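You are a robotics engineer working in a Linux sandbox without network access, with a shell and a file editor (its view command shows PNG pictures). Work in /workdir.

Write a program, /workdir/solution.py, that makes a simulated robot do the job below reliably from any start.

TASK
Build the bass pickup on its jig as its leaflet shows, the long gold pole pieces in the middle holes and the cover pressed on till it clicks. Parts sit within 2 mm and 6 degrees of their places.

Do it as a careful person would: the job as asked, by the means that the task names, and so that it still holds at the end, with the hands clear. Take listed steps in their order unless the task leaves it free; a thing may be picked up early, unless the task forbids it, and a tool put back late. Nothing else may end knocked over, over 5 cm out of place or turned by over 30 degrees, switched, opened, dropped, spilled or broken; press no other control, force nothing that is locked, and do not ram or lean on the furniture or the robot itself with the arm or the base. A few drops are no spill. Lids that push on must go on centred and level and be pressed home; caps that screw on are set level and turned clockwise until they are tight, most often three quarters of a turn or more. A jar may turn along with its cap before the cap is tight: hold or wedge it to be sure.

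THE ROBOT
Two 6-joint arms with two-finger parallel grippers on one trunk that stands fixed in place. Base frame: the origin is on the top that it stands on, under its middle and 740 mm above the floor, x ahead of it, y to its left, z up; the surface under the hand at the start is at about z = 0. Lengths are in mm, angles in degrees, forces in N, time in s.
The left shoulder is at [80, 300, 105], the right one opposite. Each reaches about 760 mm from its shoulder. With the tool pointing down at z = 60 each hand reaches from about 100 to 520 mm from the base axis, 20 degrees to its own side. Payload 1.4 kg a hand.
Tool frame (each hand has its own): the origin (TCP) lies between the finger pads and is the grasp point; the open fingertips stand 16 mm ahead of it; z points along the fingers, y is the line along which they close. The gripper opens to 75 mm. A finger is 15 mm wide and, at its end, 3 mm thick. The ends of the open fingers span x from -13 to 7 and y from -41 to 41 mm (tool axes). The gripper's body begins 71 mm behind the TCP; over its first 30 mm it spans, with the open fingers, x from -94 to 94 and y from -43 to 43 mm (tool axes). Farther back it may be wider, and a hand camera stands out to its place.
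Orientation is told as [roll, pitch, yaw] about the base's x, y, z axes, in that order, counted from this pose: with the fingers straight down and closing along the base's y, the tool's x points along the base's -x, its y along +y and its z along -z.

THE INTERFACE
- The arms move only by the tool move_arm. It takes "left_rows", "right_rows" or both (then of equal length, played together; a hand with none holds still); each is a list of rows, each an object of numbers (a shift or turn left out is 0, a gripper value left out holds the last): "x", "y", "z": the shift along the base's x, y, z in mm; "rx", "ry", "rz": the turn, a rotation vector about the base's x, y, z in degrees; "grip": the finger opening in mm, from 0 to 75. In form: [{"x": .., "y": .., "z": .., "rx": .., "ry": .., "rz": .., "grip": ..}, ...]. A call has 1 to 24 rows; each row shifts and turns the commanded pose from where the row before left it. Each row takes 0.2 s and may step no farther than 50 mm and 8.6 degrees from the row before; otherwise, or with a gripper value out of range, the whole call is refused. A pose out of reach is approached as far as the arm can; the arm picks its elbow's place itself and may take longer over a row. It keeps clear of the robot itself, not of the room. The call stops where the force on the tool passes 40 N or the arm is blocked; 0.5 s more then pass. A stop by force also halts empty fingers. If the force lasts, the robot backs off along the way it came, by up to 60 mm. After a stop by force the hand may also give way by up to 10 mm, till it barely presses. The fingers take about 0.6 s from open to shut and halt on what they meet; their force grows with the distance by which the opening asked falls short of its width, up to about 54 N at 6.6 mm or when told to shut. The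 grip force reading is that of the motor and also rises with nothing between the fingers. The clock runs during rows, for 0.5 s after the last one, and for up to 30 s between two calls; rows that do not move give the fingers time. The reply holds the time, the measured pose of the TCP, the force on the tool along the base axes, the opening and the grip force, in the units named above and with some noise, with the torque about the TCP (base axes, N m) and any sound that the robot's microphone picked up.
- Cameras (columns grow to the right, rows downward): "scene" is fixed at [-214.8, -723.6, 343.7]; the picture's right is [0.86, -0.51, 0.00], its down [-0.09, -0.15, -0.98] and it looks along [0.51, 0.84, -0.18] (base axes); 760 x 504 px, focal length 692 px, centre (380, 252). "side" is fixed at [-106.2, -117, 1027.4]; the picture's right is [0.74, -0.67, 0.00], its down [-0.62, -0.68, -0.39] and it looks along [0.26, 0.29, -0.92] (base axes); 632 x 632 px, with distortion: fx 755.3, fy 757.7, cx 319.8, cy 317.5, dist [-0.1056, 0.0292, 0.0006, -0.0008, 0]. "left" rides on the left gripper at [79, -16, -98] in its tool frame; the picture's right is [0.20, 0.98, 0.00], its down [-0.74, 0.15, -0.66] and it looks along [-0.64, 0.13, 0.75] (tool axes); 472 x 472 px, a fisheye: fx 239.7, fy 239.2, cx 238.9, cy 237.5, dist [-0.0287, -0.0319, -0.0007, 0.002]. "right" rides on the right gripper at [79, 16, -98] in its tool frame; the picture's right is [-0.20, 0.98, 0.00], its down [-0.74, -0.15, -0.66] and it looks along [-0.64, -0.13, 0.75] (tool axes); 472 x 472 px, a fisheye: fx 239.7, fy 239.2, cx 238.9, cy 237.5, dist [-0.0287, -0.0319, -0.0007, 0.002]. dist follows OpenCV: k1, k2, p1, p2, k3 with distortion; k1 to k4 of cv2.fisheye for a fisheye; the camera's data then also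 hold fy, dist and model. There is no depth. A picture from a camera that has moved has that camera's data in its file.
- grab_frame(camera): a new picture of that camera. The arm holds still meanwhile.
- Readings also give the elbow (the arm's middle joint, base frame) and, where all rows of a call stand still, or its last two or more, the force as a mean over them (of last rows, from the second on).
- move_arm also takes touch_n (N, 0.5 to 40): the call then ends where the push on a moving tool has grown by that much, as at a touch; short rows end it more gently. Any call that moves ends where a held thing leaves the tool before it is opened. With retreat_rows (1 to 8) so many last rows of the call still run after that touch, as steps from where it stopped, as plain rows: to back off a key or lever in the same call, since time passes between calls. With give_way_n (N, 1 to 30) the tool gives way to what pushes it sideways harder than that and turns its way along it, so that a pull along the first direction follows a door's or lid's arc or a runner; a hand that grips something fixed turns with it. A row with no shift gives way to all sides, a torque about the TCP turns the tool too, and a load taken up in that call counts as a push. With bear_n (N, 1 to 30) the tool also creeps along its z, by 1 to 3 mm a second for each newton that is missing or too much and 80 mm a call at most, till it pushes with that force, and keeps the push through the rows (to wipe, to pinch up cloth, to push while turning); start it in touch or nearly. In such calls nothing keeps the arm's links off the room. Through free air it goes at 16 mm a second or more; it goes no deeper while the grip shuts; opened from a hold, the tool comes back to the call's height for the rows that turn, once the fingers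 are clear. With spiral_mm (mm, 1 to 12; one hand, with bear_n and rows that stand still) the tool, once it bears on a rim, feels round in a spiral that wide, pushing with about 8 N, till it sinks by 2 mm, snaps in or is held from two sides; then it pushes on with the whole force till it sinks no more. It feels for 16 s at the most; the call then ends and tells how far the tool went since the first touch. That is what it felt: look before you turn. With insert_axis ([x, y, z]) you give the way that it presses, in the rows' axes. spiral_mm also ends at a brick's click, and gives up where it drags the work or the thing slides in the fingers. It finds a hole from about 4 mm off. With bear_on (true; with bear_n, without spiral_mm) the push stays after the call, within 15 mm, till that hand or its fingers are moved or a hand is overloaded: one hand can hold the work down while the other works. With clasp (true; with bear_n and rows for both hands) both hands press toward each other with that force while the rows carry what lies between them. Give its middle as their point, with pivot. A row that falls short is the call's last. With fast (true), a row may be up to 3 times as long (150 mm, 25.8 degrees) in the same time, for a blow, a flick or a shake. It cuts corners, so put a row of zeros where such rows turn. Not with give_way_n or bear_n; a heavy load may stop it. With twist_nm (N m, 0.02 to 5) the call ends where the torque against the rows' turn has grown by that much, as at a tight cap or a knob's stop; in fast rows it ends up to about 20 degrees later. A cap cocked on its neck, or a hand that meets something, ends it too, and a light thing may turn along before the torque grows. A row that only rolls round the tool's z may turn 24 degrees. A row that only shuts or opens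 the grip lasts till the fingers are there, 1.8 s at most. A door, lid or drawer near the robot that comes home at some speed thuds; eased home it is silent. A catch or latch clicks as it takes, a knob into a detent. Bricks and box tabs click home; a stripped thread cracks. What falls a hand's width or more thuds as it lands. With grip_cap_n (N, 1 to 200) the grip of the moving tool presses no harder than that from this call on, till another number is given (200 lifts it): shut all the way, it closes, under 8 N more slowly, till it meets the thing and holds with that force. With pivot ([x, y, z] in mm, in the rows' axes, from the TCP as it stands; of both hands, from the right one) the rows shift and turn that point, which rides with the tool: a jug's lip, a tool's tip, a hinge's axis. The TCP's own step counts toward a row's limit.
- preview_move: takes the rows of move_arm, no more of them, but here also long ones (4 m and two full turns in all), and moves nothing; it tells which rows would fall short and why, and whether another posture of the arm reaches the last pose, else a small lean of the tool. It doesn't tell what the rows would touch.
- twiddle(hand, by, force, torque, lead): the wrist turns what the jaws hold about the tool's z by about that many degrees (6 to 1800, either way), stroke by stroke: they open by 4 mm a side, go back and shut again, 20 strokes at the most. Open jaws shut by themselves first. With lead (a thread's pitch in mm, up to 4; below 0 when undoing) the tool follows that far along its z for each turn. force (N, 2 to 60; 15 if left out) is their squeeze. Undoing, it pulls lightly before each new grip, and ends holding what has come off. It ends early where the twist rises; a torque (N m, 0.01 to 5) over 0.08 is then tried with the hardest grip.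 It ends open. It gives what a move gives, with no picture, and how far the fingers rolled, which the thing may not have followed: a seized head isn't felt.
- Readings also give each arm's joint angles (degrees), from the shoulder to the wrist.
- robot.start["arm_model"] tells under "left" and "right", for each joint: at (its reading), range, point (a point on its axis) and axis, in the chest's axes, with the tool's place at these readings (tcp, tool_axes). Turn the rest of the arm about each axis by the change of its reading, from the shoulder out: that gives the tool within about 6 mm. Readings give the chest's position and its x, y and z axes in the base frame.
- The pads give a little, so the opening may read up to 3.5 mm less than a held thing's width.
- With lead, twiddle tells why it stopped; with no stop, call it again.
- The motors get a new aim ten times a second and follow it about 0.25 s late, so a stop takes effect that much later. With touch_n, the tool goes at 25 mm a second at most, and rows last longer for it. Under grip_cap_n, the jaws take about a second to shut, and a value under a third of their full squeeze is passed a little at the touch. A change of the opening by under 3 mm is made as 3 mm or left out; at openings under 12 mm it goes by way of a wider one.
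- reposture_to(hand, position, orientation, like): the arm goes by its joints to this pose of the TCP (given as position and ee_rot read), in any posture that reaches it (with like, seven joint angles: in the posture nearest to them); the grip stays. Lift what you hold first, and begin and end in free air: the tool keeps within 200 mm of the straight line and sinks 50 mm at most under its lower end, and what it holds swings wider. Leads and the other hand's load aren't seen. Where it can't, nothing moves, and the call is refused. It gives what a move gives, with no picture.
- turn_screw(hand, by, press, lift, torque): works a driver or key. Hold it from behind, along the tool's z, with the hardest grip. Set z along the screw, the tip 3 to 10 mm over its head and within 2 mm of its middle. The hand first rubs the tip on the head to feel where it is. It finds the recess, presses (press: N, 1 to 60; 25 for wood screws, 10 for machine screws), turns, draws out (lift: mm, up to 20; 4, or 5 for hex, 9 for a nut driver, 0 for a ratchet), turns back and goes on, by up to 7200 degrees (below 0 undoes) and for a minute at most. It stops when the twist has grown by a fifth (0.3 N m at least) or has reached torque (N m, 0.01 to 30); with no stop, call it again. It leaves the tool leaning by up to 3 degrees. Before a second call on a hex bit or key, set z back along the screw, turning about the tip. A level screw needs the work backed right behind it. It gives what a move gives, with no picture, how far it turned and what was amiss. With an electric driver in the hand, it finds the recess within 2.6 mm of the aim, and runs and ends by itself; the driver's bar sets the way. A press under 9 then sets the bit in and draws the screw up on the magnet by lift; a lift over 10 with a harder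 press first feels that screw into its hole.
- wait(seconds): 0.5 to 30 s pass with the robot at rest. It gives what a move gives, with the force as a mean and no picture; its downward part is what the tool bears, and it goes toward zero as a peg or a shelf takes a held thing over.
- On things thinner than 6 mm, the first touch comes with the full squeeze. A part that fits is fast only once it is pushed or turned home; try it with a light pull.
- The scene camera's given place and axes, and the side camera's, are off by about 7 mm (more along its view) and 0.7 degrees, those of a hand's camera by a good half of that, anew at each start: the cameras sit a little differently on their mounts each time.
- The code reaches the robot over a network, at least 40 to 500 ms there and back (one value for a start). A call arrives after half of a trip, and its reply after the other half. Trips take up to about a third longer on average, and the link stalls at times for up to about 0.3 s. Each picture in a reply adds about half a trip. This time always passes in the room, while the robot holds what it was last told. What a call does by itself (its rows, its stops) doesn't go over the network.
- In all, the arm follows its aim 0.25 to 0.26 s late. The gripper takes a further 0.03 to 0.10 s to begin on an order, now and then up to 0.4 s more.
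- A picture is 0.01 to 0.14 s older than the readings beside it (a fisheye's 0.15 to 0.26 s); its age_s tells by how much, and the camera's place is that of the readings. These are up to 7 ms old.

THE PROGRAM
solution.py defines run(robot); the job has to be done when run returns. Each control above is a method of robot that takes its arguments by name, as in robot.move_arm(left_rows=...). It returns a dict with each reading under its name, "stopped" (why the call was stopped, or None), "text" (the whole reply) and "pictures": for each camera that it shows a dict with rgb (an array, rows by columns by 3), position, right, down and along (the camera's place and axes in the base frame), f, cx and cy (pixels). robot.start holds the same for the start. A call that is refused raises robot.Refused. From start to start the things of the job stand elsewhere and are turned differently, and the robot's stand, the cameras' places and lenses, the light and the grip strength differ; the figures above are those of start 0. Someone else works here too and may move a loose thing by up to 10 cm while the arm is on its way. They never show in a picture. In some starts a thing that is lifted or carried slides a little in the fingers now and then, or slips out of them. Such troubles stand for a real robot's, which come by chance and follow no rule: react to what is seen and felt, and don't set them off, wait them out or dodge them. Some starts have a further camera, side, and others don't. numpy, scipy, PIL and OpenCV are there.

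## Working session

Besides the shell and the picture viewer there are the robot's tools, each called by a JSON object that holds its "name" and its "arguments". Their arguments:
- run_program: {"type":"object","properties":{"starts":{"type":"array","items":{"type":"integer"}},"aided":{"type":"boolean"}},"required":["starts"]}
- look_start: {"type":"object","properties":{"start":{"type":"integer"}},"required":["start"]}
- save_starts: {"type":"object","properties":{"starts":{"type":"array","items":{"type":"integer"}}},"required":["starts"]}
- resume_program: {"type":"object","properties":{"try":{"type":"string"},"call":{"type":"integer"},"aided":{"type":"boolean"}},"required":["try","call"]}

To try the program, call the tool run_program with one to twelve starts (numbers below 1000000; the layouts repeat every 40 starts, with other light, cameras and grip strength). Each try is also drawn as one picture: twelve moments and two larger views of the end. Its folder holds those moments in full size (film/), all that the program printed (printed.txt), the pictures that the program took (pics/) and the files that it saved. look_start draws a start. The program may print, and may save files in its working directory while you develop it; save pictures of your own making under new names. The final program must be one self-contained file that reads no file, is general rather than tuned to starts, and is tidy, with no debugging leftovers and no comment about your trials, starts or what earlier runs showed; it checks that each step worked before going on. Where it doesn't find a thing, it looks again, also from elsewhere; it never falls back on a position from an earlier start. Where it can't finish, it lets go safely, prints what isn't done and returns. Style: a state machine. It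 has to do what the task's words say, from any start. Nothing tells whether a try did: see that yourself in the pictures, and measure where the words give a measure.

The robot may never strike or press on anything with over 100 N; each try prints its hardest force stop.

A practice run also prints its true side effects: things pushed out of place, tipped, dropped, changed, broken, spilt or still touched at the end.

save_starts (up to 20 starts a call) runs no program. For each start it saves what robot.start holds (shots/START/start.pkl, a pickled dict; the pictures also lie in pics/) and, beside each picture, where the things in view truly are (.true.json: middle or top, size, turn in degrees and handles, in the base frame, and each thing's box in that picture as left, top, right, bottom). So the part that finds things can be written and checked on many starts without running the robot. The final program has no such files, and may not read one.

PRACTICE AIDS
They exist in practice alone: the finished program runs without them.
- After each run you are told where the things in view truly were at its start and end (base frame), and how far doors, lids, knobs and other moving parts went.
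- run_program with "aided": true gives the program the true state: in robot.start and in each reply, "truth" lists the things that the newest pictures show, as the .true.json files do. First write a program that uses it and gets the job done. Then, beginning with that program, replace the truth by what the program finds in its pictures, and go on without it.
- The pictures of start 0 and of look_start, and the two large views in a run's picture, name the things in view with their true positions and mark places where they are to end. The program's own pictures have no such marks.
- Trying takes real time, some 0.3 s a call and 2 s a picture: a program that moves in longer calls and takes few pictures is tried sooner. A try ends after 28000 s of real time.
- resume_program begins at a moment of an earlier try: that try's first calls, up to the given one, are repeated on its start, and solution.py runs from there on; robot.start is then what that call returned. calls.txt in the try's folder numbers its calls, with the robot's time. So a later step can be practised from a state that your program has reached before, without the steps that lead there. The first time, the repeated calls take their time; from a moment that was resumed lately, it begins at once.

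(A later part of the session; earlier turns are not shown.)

```bash
cd /workdir && ls && wc -l src/*.py && cat src/h_job.py
```

```text
build.py
dev
lg.sh
lst.py
pics
runs
shots
solution.py
src
start0
v.py
   74 src/a_geometry.py
  191 src/b_shapes.py
  240 src/c_vision.py
   46 src/d_kinematics.py
   90 src/e_arm.py
  154 src/f_sight.py
   71 src/g_plan.py
  377 src/h_job.py
 1243 total
# -------------------------------------------------------------------------------- the job

SURVEY = [np.array([-heading, *posture, 90, 0], float) for heading, posture in (
    (-20, (-15, 105, 80)), (-60, (5, 90, 80)), (25, (5, 90, 80)), (-80, (-20, 110, 80)), (65, (-15, 105, 80)),
    (120, (-20, 110, 80)), (-20, (25, 62, 85)), (-150, (-20, 110, 80)))]
TRAVEL_HEIGHT = 80.0
SETBACKS = 9


class Job:
    """The state machine. Each state is a method that gives the next state."""

    def __init__(self, robot):
        self.arm = Arm(robot)
        self.sight = Sight(robot, self.arm)
        self.built = []          # poses of the fitted parts in the jig's frame
        self.metals = ()         # what stands in each slot of the rack
        self.slot = None         # the slot of the pole in work
        self.grasp = None        # the planned hand in the part's frame
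        self.seat_turn = None    # the planned turn of the part on its seat
        self.held = None         # the part in the hand's frame, while it is held
        self.drop = None         # the way down from an aligned pose
        self.setbacks = 0
        self.trouble = None

    def run(self):
        state = self.calibrate
        while state:
            try:
                state = state()
            except Blocked as stop:
                state = None if state == self.give_up else self.retry(self.recover, f'the arm was stopped ({stop})')

    def retry(self, state, trouble):
        self.setbacks, self.trouble = self.setbacks + 1, trouble
        return state if self.setbacks <= SETBACKS else self.give_up

    # ------------------------------------------------------------------ what the job knows

    @property
    def step(self):
        return STEPS[len(self.built)]

    @property
    def part(self):
        return PARTS[self.step.part]

    @property
    def is_pole(self):
        return self.step.part.endswith('pole')

    @property
    def source(self):
        return 'rack' if self.is_pole else self.step.part

    @property
    def loose(self):
        """The shapes of the things that are still to be fetched, by name."""
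        names = {'rack' if step.part.endswith('pole') else step.part for step in STEPS[len(self.built):]}
        return {name: rack_shape(self.metals) if name == 'rack' else KINDS[name].shape for name in KINDS if name in names}

    @property
    def in_source(self):
        return shift(*RACK_SLOTS[self.slot], RACK_FLOOR) if self.is_pole else np.eye(4)

    @property
    def seat(self):
        """This step's seat in the jig's frame."""
        return self.step.seat if self.step.base is None else self.built[self.step.base] @ self.step.seat

    def fitted(self, first=0):
        return total(PARTS[step.part].shape.at(pose) for step, pose in zip(STEPS[first:], self.built[first:]))

    def ends(self, seat, pose):
        """Where the part's two ends stand from their places."""
        points = np.array([(side * self.part.length / 2, 0, 0) for side in (-1, 1)])
        return apply(inv(nearest_half_turn(seat, pose)) @ pose, points) - points

    # ------------------------------------------------------------------------------ seeing

    def sight_jig(self, view, blockers=Shape()):
        """The jig's pose in a picture; also follows the part that takes the next one."""
        found = fit(view, JIG + self.fitted(), self.sight.where('jig'), (4, 4, 3, 1, 1, 1.5), blockers.solids)
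        if found.support < 0.55:
            return None
        before, jig, base = view.hand, self.sight.note('jig', view, found), self.step.base
        if base is not None:
            blockers = blockers.at(view.hand @ inv(before)) + self.fitted(base + 1).at(jig)
            found = fit(view, PARTS[STEPS[base].part].shape, jig @ self.built[base],
                        (0.4, 0.4, 0.02, 0.02, 0.02, 0.4), blockers.solids)
            if found.support > 0.6 and found.seen > 0.35:
                self.built[base] = inv(jig) @ found.pose
        return jig

    def sight_source(self, view, spread):
        """The pose of the part where it lies or stands, or None if it isn't there."""
        found = fit(view, self.loose[self.source], self.sight.as_seen(self.source), spread)
        return self.sight.note(self.source, view, found) @ self.in_source if found.support > 0.5 else None

    def holds_part(self):
        return abs(self.arm.opening - self.part.width + 1.3) < 4

    def sight_held(self, view):
        """Follows the part in the fingers; tells whether the picture shows it."""
        if self.is_pole:
            found = fit(view, self.part.shape, view.hand @ self.held, (0.5, 0.1, 0.8, 0.1, 0.7, 0.01))
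            if found.support > 0.5:
                self.held = inv(view.hand) @ found.pose
            return True
        for spread in ((1, 0.6, 1, 1, 1.5, 0.7), (5, 1, 4, 2, 6, 1.5)):
            found = fit(view, self.part.shape, view.hand @ self.held, spread)
            if found.support > 0.6:
                break
        if found.support > 0.45:
            self.held = inv(view.hand) @ found.pose
        return found.support > 0.45

    def sight_seat(self):
        """Looks at the held part and its seat; gives the seat's pose, or None."""
        view = self.sight.look()
        if not self.holds_part() or not self.sight_held(view):
            return None
        jig = self.sight_jig(view, self.part.shape.at(view.hand @ self.held))
        return None if jig is None else jig @ self.seat @ self.seat_turn

    # ------------------------------------------------------------------------------- moves

    def joints_for(self, hand):
        return within_reach(hand, self.sight.joints_for)

    def change_for(self, way):
        """The change of the joints that shifts the hand."""
        return self.joints_for(shift(*way) @ self.sight.hand) - self.arm.joints

    def rise(self, height, step=15):
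        """Lifts the fingertips straight up to a height, if they are lower."""
        missing = height - apply(self.sight.hand, TIP_MIDDLE)[2]
        if missing > 7:
            self.arm.ascend(self.change_for((0, 0, missing)), step)

    def travel(self, joints, grip=None):
        self.rise(TRAVEL_HEIGHT)
        hand = self.sight.hand_at(joints)
        missing = TRAVEL_HEIGHT - apply(hand, TIP_MIDDLE)[2]
        above = self.joints_for(shift(z=missing) @ hand) if missing > 0 else joints
        self.arm.arrive(joints, self.arm.route(above) + [(above, 40)], grip)

    def push(self):
        """Bears down from a touch, the cover till it clicks, and lets up again."""
        force, start = (32 if self.step.part == 'cover' else 12), self.arm.command
        self.arm.heard_click &= self.step.part == 'cover'
        for _ in range(12):
            if self.arm.support > force or self.arm.heard_click:
                break
            self.arm.descend(self.change_for((0, 0, -np.clip((force - self.arm.support) / 2, 2, 5))))
        self.arm.follow([(start, 6)])

    def look_at(self, pose, spin=0, height=90):
        self.travel(self.joints_for(viewpoint(pose[:3, 3], spin, height)), 75)
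        return self.sight.look()

    def survey(self, name):
        """Looks around till a thing has been seen."""
        for posture in SURVEY:
            if name in self.sight.seen:
                break
            self.travel(posture, 75)
            self.sight.scan(self.sight.look(), self.loose if self.built else {'jig': JIG, **self.loose})
        return name in self.sight.seen

    def plan_grasp(self, pose):
        """Chooses how to hold the part that lies at `pose`, judged at both ends of the carry."""
        part, jig = self.part, self.sight.where('jig')
        near = (JIG + self.fitted()).at(jig).solids
        for name, shape in self.loose.items():
            if name != self.source and name in self.sight.seen:
                near += shape.at(self.sight.where(name)).solids
        outline = apply(self.sight.where(self.source), np.c_[rounded(*KINDS[self.source].size, 0), np.zeros(16)])
        far = [MAST, PEDESTAL, leaflet_behind(outline[:, 0].max())]
        seats = [turn('z', yaw) for yaw in range(0, 360, 90 if self.is_pole else 180)]

        def cost(hand, rise, near):
            joints = self.sight.joints_for(hand)
            room = min(joint_room(joints), joint_room(self.sight.joints_for(shift(z=rise) @ hand)))
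            gap = clearance(hand, part.width + 13, near, far)
            return (30 * max(0, 4 - room) + 0.1 * max(0, 12 - room) + 3 * max(0, 3 - gap) + 0.1 * max(0, 12 - gap)
                    + abs(joints[5]) / 100)

        plans = []
        for offset, lean in itertools.product(part.offsets, range(-20, 36, 5)):
            for yaw in range(0, 360, 15 if self.is_pole else 180):
                grasp = hold(offset, part.tips, yaw, lean)
                picking = cost(pose @ grasp, part.top - part.tips + 10, near) + abs(offset) / 8 + abs(lean) / 10
                for seat in seats:
                    if not plans or picking < min(plans, key=lambda plan: plan[0])[0]:
                        placed = jig @ self.seat @ seat @ (hold(0, part.tips, 0, lean) if self.is_pole else grasp)
                        plans.append((picking + cost(placed, self.step.meets + 12, []), grasp, seat))
        best = min(plans, key=lambda plan: plan[0])
        _, self.grasp, self.seat_turn = best

    # ------------------------------------------------------------------------------ states

    def calibrate(self):
        """Learns how the camera sits on the hand."""
        self.arm.grip(75)
        for posture in SURVEY:
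            if self.sight.calibrate_mount():
                return self.study_jig
            self.travel(posture)
        return self.retry(self.calibrate, 'the fingers were not made out in the picture')

    def study_jig(self):
        """Finds the jig and views it from three sides, which brings out the joints' offsets."""
        self.sight.scan(self.sight.look(), {'jig': JIG, **self.loose})
        if not self.survey('jig'):
            return self.retry(self.study_jig, 'the jig was not found')
        for spin in (-60, 0, 60):
            self.sight.scan(self.look_at(self.sight.where('jig'), spin), {'jig': JIG, **self.loose})
        return self.search

    def search(self):
        return self.inspect if self.survey(self.source) else self.retry(self.search, f'the {self.source} was not found')

    def inspect(self):
        """Looks at the part from close above, where it was last seen."""
        for spin in (0, 70):
            view = self.look_at(self.sight.where(self.source), spin)
            found = self.sight.detect(view, self.source, self.loose[self.source])
            if found:
                pose = self.sight.note(self.source, view, found)
                if self.is_pole:
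                    self.metals = self.metals or read_rack(view, pose)
                if self.metals or not self.is_pole:
                    self.sight.scan(view, {name: shape for name, shape in self.loose.items() if name != self.source})
                    return self.approach
        self.sight.forget(self.source)
        return self.retry(self.search, f'the {self.source} was not where it had been seen')

    def approach(self):
        """Steers the open fingers to just above their grasp."""
        if self.is_pole:
            self.slot = self.metals.index(self.step.part.split()[0])
        rise = self.part.top - self.part.tips + 7
        pose = self.sight.where(self.source) @ self.in_source
        self.plan_grasp(pose)
        self.travel(self.joints_for(shift(z=12) @ pose @ shift(z=rise) @ self.grasp), self.part.width + 13)
        for attempt in range(6):
            pose = self.sight_source(self.sight.look(), (4, 4, 3, 1.5, 1.5, 2))
            if pose is None:
                break
            goal = pose @ shift(z=rise) @ self.grasp
            error = untwist(inv(self.sight.hand) @ goal)
            if (np.abs(error) < np.array([1.5, 1.2, 2.5, 1.5, 2, 1.5]) * (1 + attempt / 8)).all():
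                self.drop = -pose[:3, 2] * (apply(inv(pose), self.sight.hand[:3, 3])[2] - self.grasp[2, 3])
                return self.take
            self.arm.arrive(self.sight.joints_for(goal))
        return self.retry(self.inspect, f'the fingers did not get over the {self.step.part}')

    def take(self):
        """Lowers the fingers, shuts them on the part and lifts it."""
        self.arm.descend(self.change_for(self.drop + unit(self.drop) * (2.5 if self.step.part == 'baseplate' else 0)))
        self.arm.grip(0)
        if not self.holds_part():
            self.arm.grip(self.part.width + 13)
            return self.retry(self.inspect, f'the fingers missed the {self.step.part}')
        pose = self.sight_source(self.sight.look(), (1.5, 1.5, 1.5, 0.5, 0.5, 1))
        self.held = inv(self.grasp) if pose is None else inv(self.sight.hand) @ pose
        if self.is_pole:
            self.metals[self.slot] = None
            self.held = centred(self.held)
        self.arm.ascend(self.change_for((0, 0, 15)), 4)
        return self.align

    def align(self):
        """Steers the held part to just above its seat."""
        hover = shift(z=self.step.meets + 3)
        self.rise(TRAVEL_HEIGHT)
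        if not self.holds_part() or not (self.is_pole or self.sight_held(self.sight.look())):
            return self.retry(self.recover, f'the {self.step.part} was not seen in the fingers')
        seat = self.sight.where('jig') @ self.seat @ self.seat_turn
        self.travel(self.joints_for(shift(z=8) @ seat @ hover @ inv(self.held)))
        for attempt in range(9):
            seat = self.sight_seat()
            if seat is None:
                break
            pose = self.sight.hand @ self.held
            ends = self.ends(seat @ hover, pose)
            error = np.r_[ends.ravel(), tilt_of(inv(seat) @ pose)]
            if (norm(ends[:, :2], axis=1).max() < 0.5 + 0.1 * attempt and np.abs(ends[:, 2]).max() < 2
                    and error[-1] < 1.2 + 0.15 * attempt):
                self.drop = -seat[:3, 2] * (hover[2, 3] + ends[:, 2].mean() - (self.step.release or -2))
                return self.insert
            self.arm.arrive(self.sight.joints_for(seat @ hover @ inv(self.held)))
        return self.retry(self.recover, f'the {self.step.part} did not get over its seat')

    def insert(self):
        """Lowers the part onto its seat."""
        self.arm.descend(self.change_for(self.drop), 2.5)
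        seat = self.sight_seat()
        if seat is not None:
            error = self.ends(seat, self.sight.hand @ self.held).ravel()
            if error[2::3].max() < self.step.engaged:
                return self.release
        return self.retry(self.recover, f'the {self.step.part} did not go in')

    def release(self):
        if self.step.part == 'cover':
            self.push()
        self.arm.grip(self.part.width + 9)
        self.held = None
        return self.check

    def check(self):
        """Makes sure that the part is down on its seat."""
        self.rise(TRAVEL_HEIGHT - 5, 10)
        self.arm.grip(75)
        view = self.sight.look()
        jig = self.sight_jig(view, self.part.shape.at(self.sight.where('jig') @ self.seat))
        if jig is None:
            self.look_at(self.sight.where('jig'), 40 * (self.setbacks % 3 - 1))
            return self.retry(self.check, 'the jig was not made out')
        seat = jig @ self.seat
        spread = (0.15, 0.15, 1.5, 0.2, 0.2, 0.01) if self.is_pole else (0.7, 0.7, 2, 1.5, 1.5, 1)
        blockers = self.fitted(1).at(jig).solids if self.step.part == 'black coil' else ()
        found = max((fit(view, self.part.shape, seat @ shift(z=z), spread, blockers) for z in (0, 5)),
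                    key=lambda sighting: sighting.support - 0.02 * abs((inv(seat) @ sighting.pose)[2, 3]))
        error = self.ends(seat, found.pose).ravel()
        if found.support < 0.45 or np.abs(np.delete(error, [2, 5])).max() > 2:
            return self.retry(self.lose, f'the {self.step.part} was not seen on its seat')
        if error[2::3].max() > 1.6 or (self.step.part == 'cover' and not self.arm.heard_click):
            self.drop = error[2::3]
            return self.retry(self.press, f'the {self.step.part} did not go down')
        self.built.append(self.seat @ twist(untwist(inv(seat) @ found.pose) * (1, 1, 0, 0, 0, 1)))
        self.setbacks = 0
        if len(self.built) == len(STEPS):
            return self.finish
        return self.approach if self.is_pole and self.metals else self.search

    def press(self):
        """Presses the part home with the shut fingertips."""
        along = 0.3 * self.part.length * np.clip(np.diff(self.drop)[0] / 2, -1, 1)
        height = self.part.top + max(self.drop) + 8
        goals = [self.seat @ hold(along, height, yaw, 0) for yaw in range(0, 360, 180 if self.part.length else 90)]
        goal = max(goals, key=lambda goal: joint_room(self.sight.joints_for(self.sight.where('jig') @ goal)))
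        self.travel(self.joints_for(shift(z=10) @ self.sight.where('jig') @ goal), 0)
        for _ in range(4):
            jig = self.sight_jig(self.sight.look(), self.part.shape.at(self.sight.where('jig') @ self.seat))
            if jig is None:
                break
            if norm((jig @ goal - self.sight.hand)[:3, 3]) < 2:
                self.arm.descend(self.change_for((0, 0, -9 - max(self.drop))))
                self.push()
                break
            self.arm.arrive(self.sight.joints_for(jig @ goal))
        return self.check

    def lose(self):
        return self.give_up

    def recover(self):
        """Goes on after a setback: with the part if the fingers hold it, else from its search."""
        self.rise(TRAVEL_HEIGHT, 8)
        if self.held is not None and self.holds_part():
            return self.align
        self.held = None
        return self.give_up

    def finish(self):
        self.rise(150)

    def give_up(self):
        print(f'Stopped because {self.trouble}.')
        print('Not done:', ', '.join(step.part for step in STEPS[len(self.built):]))


def run(robot):
    Job(robot).run()
```

```bash
cd /workdir && cat src/f_sight.py src/g_plan.py
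```

```text
# ----------------------------------------------------------------------------- perception

Memory = namedtuple('Memory', 'joints from_hand merit')


def lies_flat(pose):
    return abs(pose[2, 3]) < 7 and tilt_of(pose) < 4.5


def on_table(pose):
    return shift(z=-pose[2, 3]) @ levelled(pose)


def read_rack(view, rack):
    """The metal of each pole in the full rack, by colour; empty unless four clearly stand out as golden."""
    points = np.array([apply(rack, [(x, y, z) for z in (15, 19, 23, 26)]) for x, y in RACK_SLOTS])
    yellow = sample(view.tone, view.project(points))[..., 1].mean(1)
    ranked = np.sort(yellow)
    if view.shows(points.reshape(-1, 3)).all() and ranked[4] - ranked[3] > 0.12:
        return ['gold' if value > ranked[3] else 'silver' for value in yellow]
    return []


class Sight:
    """Takes pictures, remembers where things were seen, and learns the arm's errors from them.

    A Kalman filter holds the offsets of the six joints and the jig's place (x, y, yaw). It is
    fed by things that lie flat on the table and by the jig, which is screwed down.
    """

    def __init__(self, robot, arm):
        self.robot, self.arm = robot, arm
        self.mount, self.table_tone, self.seen, self.mistaken = None, None, {}, []
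        self.state = np.zeros(9)
        self.doubt = np.diag(np.square([0.01, 0.7, 0.7, 3, 3, 3, 300, 300, 90]))

    def hand_at(self, joints):
        return forward(joints + self.state[:6])

    def joints_for(self, hand):
        return inverse(hand) - self.state[:6]

    @property
    def hand(self):
        return self.hand_at(self.arm.joints)

    def as_seen(self, name):
        return self.hand_at(self.seen[name].joints) @ self.seen[name].from_hand

    def where(self, name):
        if name == 'jig':
            return shift(*self.state[6:8]) @ turn('z', self.state[8])
        pose = self.as_seen(name)
        return on_table(pose) if lies_flat(pose) else pose

    def look(self):
        picture = self.robot.grab_frame(camera='left')['pictures']['left']
        if self.mount is None:
            axes = Rotation.from_matrix(np.array([picture['right'], picture['down'], picture['along']]).T)
            self.mount = inv(forward(self.arm.joints)) @ frame(picture['position'], axes.as_matrix())
        view = View(picture, self.arm.joints, self.hand, self.mount, self.arm.opening, self.table_tone)
        self.table_tone = view.table_tone
        return view

    def calibrate_mount(self):
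        """Finds where the camera truly sits on the hand, from the outline of the open fingers."""
        view = self.look()
        view.fingers = Shape()
        found = fit(view, OPEN_FINGERS, view.hand, (4, 3.5, 5, 0.3, 0.3, 0.3))
        if found.support > 0.75:
            self.mount = inv(found.pose) @ view.camera
        return found.support > 0.75

    def learn(self, view, found, is_jig):
        """Corrects the joint offsets, and the view with them, by a thing that stands on the table."""
        from_hand, rows = inv(view.hand) @ found.pose, [0, 1, 2, 3, 4, 5] if is_jig else [2, 3, 4]

        def mismatch(state):
            pose = forward(view.joints + state[:6]) @ from_hand
            ideal = shift(*state[6:8]) @ turn('z', state[8]) if is_jig else on_table(pose)
            return untwist(inv(nearest_half_turn(ideal, pose)) @ pose)[rows]

        self.doubt += np.diag(np.square([0.02, 0.08, 0.08, 0.15, 0.1, 0.1, 0, 0, 0]))
        noise = (4 * found.doubt + np.diag(np.square([1.5, 1.5, 0.7, 0.3, 0.3, 0.4])))[np.ix_(rows, rows)]
        error = mismatch(self.state)
        rates = np.array([mismatch(self.state + step) - error for step in 0.01 * np.eye(9)]).T / 0.01
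        surprise = inv(rates @ self.doubt @ rates.T + noise)
        if error @ surprise @ error < 40:
            gain = self.doubt @ rates.T @ surprise
            self.state -= gain @ error
            self.doubt -= gain @ rates @ self.doubt
        view.hand = self.hand_at(view.joints)

    def note(self, name, view, found):
        """Remembers a sighting and learns from it; gives its pose in the corrected view."""
        if name in self.seen:
            found = found._replace(pose=nearest_half_turn(found.pose, self.where(name)))
        elif name == 'jig':
            found = found._replace(pose=nearest_half_turn(found.pose, turn('z', -90)))
            self.state[6:] = *found.pose[:2, 3], yaw_of(found.pose)
        self.seen[name] = Memory(view.joints, inv(view.hand) @ found.pose, self.merit(view, found))
        if name == 'jig' or (lies_flat(found.pose) and self.seen[name].merit > 0.45):
            self.learn(view, found, name == 'jig')
        return self.as_seen(name)

    def forget(self, name):
        self.mistaken.append((name, self.where(name)[:2, 3]))
        del self.seen[name]

    @staticmethod
    def merit(view, found):
        return found.support - norm(found.pose[:3, 3] - view.eye) / 1000

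    def detect(self, view, name, shape):
        """Searches a whole picture for a thing; the best sighting that could be it, or None."""
        lean, sightings = 1.5 + np.sqrt(self.doubt[3, 3] + self.doubt[4, 4]), []
        for guess in candidates(view, name):
            depth = norm(guess[:3, 3] - view.eye) ** 2 / view.eye[2] * np.radians(lean) / 2
            if name in self.seen:
                guess = nearest_half_turn(guess, self.where(name))
            if name == 'baseplate':
                starts = [guess @ shift(z=11.5) @ turn(axis, angle)
                          for axis, angle in (('x', 0), ('x', 20), ('x', -20), ('y', 14), ('y', -14))]
                sightings += [fit(view, shape, start, (5, 4, 2, 7, 6, 5), depth=depth + 15) for start in starts]
            else:
                sightings.append(fit(view, shape, guess, (5, 5, 2, lean, lean, 5), depth=depth))
        return max((s for s in sightings if self.plausible(view, name, s, lean)), key=lambda s: s.quality, default=None)

    def plausible(self, view, name, found, lean):
        place = found.pose[:3, 3]
        distance = norm(place - view.eye)
        height = place[2] - (np.clip(place[2], 0, 35) if name == 'baseplate' else 0)
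        if name != 'jig' and 'jig' in self.seen and norm(place[:2] - self.state[6:8]) < 45:
            return False
        if self.merit(view, found) < 0.55 and any(name == n and norm(place[:2] - p) < 35 for n, p in self.mistaken):
            return False
        return (found.quality > 0.62 and found.colour > 0.55 and distance < 420
                and abs(height) < 4 + 1.5 * distance * np.radians(lean)
                and tilt_of(found.pose) < 3 * lean + (32 if name == 'baseplate' else 4))

    def scan(self, view, shapes):
        """Looks for things in a picture and notes those that it shows better than before."""
        for name, shape in shapes.items():
            found = self.detect(view, name, shape)
            if found and name in self.seen:
                elsewhere = norm((found.pose - self.where(name))[:2, 3]) > 45
                if self.merit(view, found) < self.seen[name].merit - (0 if elsewhere else 0.15):
                    continue
                if elsewhere:
                    del self.seen[name]
            if found:
                self.note(name, view, found)


# ------------------------------------------------------------------------------- planning

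# A part's length between its pins and its width; the heights of the fingertips and of its top
# over its foot; where along it the fingers may take it.
Part = namedtuple('Part', 'shape length width tips top offsets')
PARTS = {
    'baseplate': Part(KINDS['baseplate'].shape, 112, 54, -0.3, PLATE_THICKNESS, (0, -6, 6)),
    'cream coil': Part(KINDS['cream coil'].shape, 79, 23, 8.5, COIL_HEIGHT, (0, -10, 10, -20, 20)),
    'black coil': Part(KINDS['black coil'].shape, 79, 23, 9.5, COIL_HEIGHT, (0, -10, 10, -20, 20)),
    'silver pole': Part(pole_shape('silver'), 0, 9.5, 12.5, POLE_LENGTH['silver'], (0,)),
    'gold pole': Part(pole_shape('gold'), 0, 9.5, 14.5, POLE_LENGTH['gold'], (0,)),
    'cover': Part(COVER, 90, 52, 9, COVER_HEIGHT, (0, -10, 10)),
}

# A part's seat on an earlier step's part (or the jig); the heights above the seat at which it
# first meets something, under which it is surely guided, and to which the hand brings it.
Step = namedtuple('Step', 'part base seat meets engaged release')
STEPS = ([Step('baseplate', None, shift(z=JIG_HEIGHT), 6.5, 2.5, 0),
          Step('cream coil', 0, shift(0, ROW, PLATE_THICKNESS), 12, 7, 0),
          Step('black coil', 0, shift(0, -ROW, PLATE_THICKNESS), 12, 9, 6)]
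         + [Step('silver pole', coil, shift(x), 16, 11, 5) for coil in (1, 2) for x in (HOLES[0], HOLES[3])]
         + [Step('gold pole', coil, shift(x), 16, 11, 5) for coil in (1, 2) for x in (HOLES[1], HOLES[2])]
         + [Step('cover', 0, shift(z=PLATE_THICKNESS), 17, 3.5, 0)])

MAST = prism([(45, -35), (45, 35), (20, 60), (-200, 60), (-200, -60), (20, -60)], 0, 500)
PEDESTAL = prism(rounded(90, 90, 45) + ARM_BASE[:2], 0, 150)
TIP_MIDDLE = np.array([2, 0, FINGER_TIP])
FINGER_SKIN = np.array([(x, y, z) for z, back, thick in ((16, -4, 3), (5, -15, 5), (-10, -30, 8), (-30, -50, 17),
                                                         (-50, -70, 26), (-71, -94, 26))
                        for x, y in ((7.5, 0), (7.5, thick), (back / 2, thick * 0.7), (back, 0), (back, 4))])
BODY_SKIN = np.array(grid((-94, -40, 15), (-50, 50)) + grid((60, 100), (-40, 10)))
BODY_SKIN = np.array([(x, y, z) for x, y in BODY_SKIN for z in (-75, -120)], float)


def hold(x, z, yaw, lean):
    """The hand in a part's frame: fingertips at (x, 0, z), leaning `lean` away from the camera's side."""
    return (shift(x, 0, z + 5.75 * abs(np.sin(np.radians(lean)))) @ turn('z', yaw) @ TOOL_DOWN
            @ turn('y', -lean) @ shift(*-TIP_MIDDLE))


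def centred(held):
    """A pole's pose in the hand, squared up between the flat pads, with its y along theirs."""
    axis = unit(held[:3, 2] * (1, 0, 1))
    return frame(held[:3, 3] * (1, 0, 1), np.array([np.cross((0, 1, 0), axis), (0, 1, 0), axis]).T)


def leaflet_behind(x):
    """The room that the leaflet, which leans back, could take behind something that reaches to x."""
    return hull([(max(x + 15, 380) + back + 0.57 * z, y, z) for back in (0, 300) for y in (-100, 800) for z in (0, 270)])


def clearance(hand, opening, near, far):
    """The least room between the hand and solids: `near` ones are seen, `far` ones only roughly known."""
    skin = apply(hand, np.vstack(both_fingers(FINGER_SKIN, opening) + [BODY_SKIN]))
    return min(-depth_in(skin, near).max() if near else 99, -depth_in(skin, far).max() - 8)


def within_reach(hand, joints_for):
    """Joint angles for a pose, with the tool leaning outward as much as the reach demands."""
    heading = np.degrees(np.arctan2(*(hand[:2, 3] - ARM_BASE[:2])[::-1]))
    pivot = shift(*hand[:3, 3]) @ turn('z', heading)
    options = [joints_for(pivot @ turn('y', -lean) @ inv(pivot) @ hand) for lean in range(0, 60, 3)]
    return next((q for q in options if joint_room(q) > 3), max(options, key=joint_room))


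def viewpoint(target, spin, height):
    """A hand pose over a point, from which the camera has the point in the middle of its view."""
    heading = np.degrees(np.arctan2(*(target[:2] - ARM_BASE[:2])[::-1]))
    return shift(*target[:2]) @ turn('z', heading + spin) @ hold(0, height, 0, 5)
```

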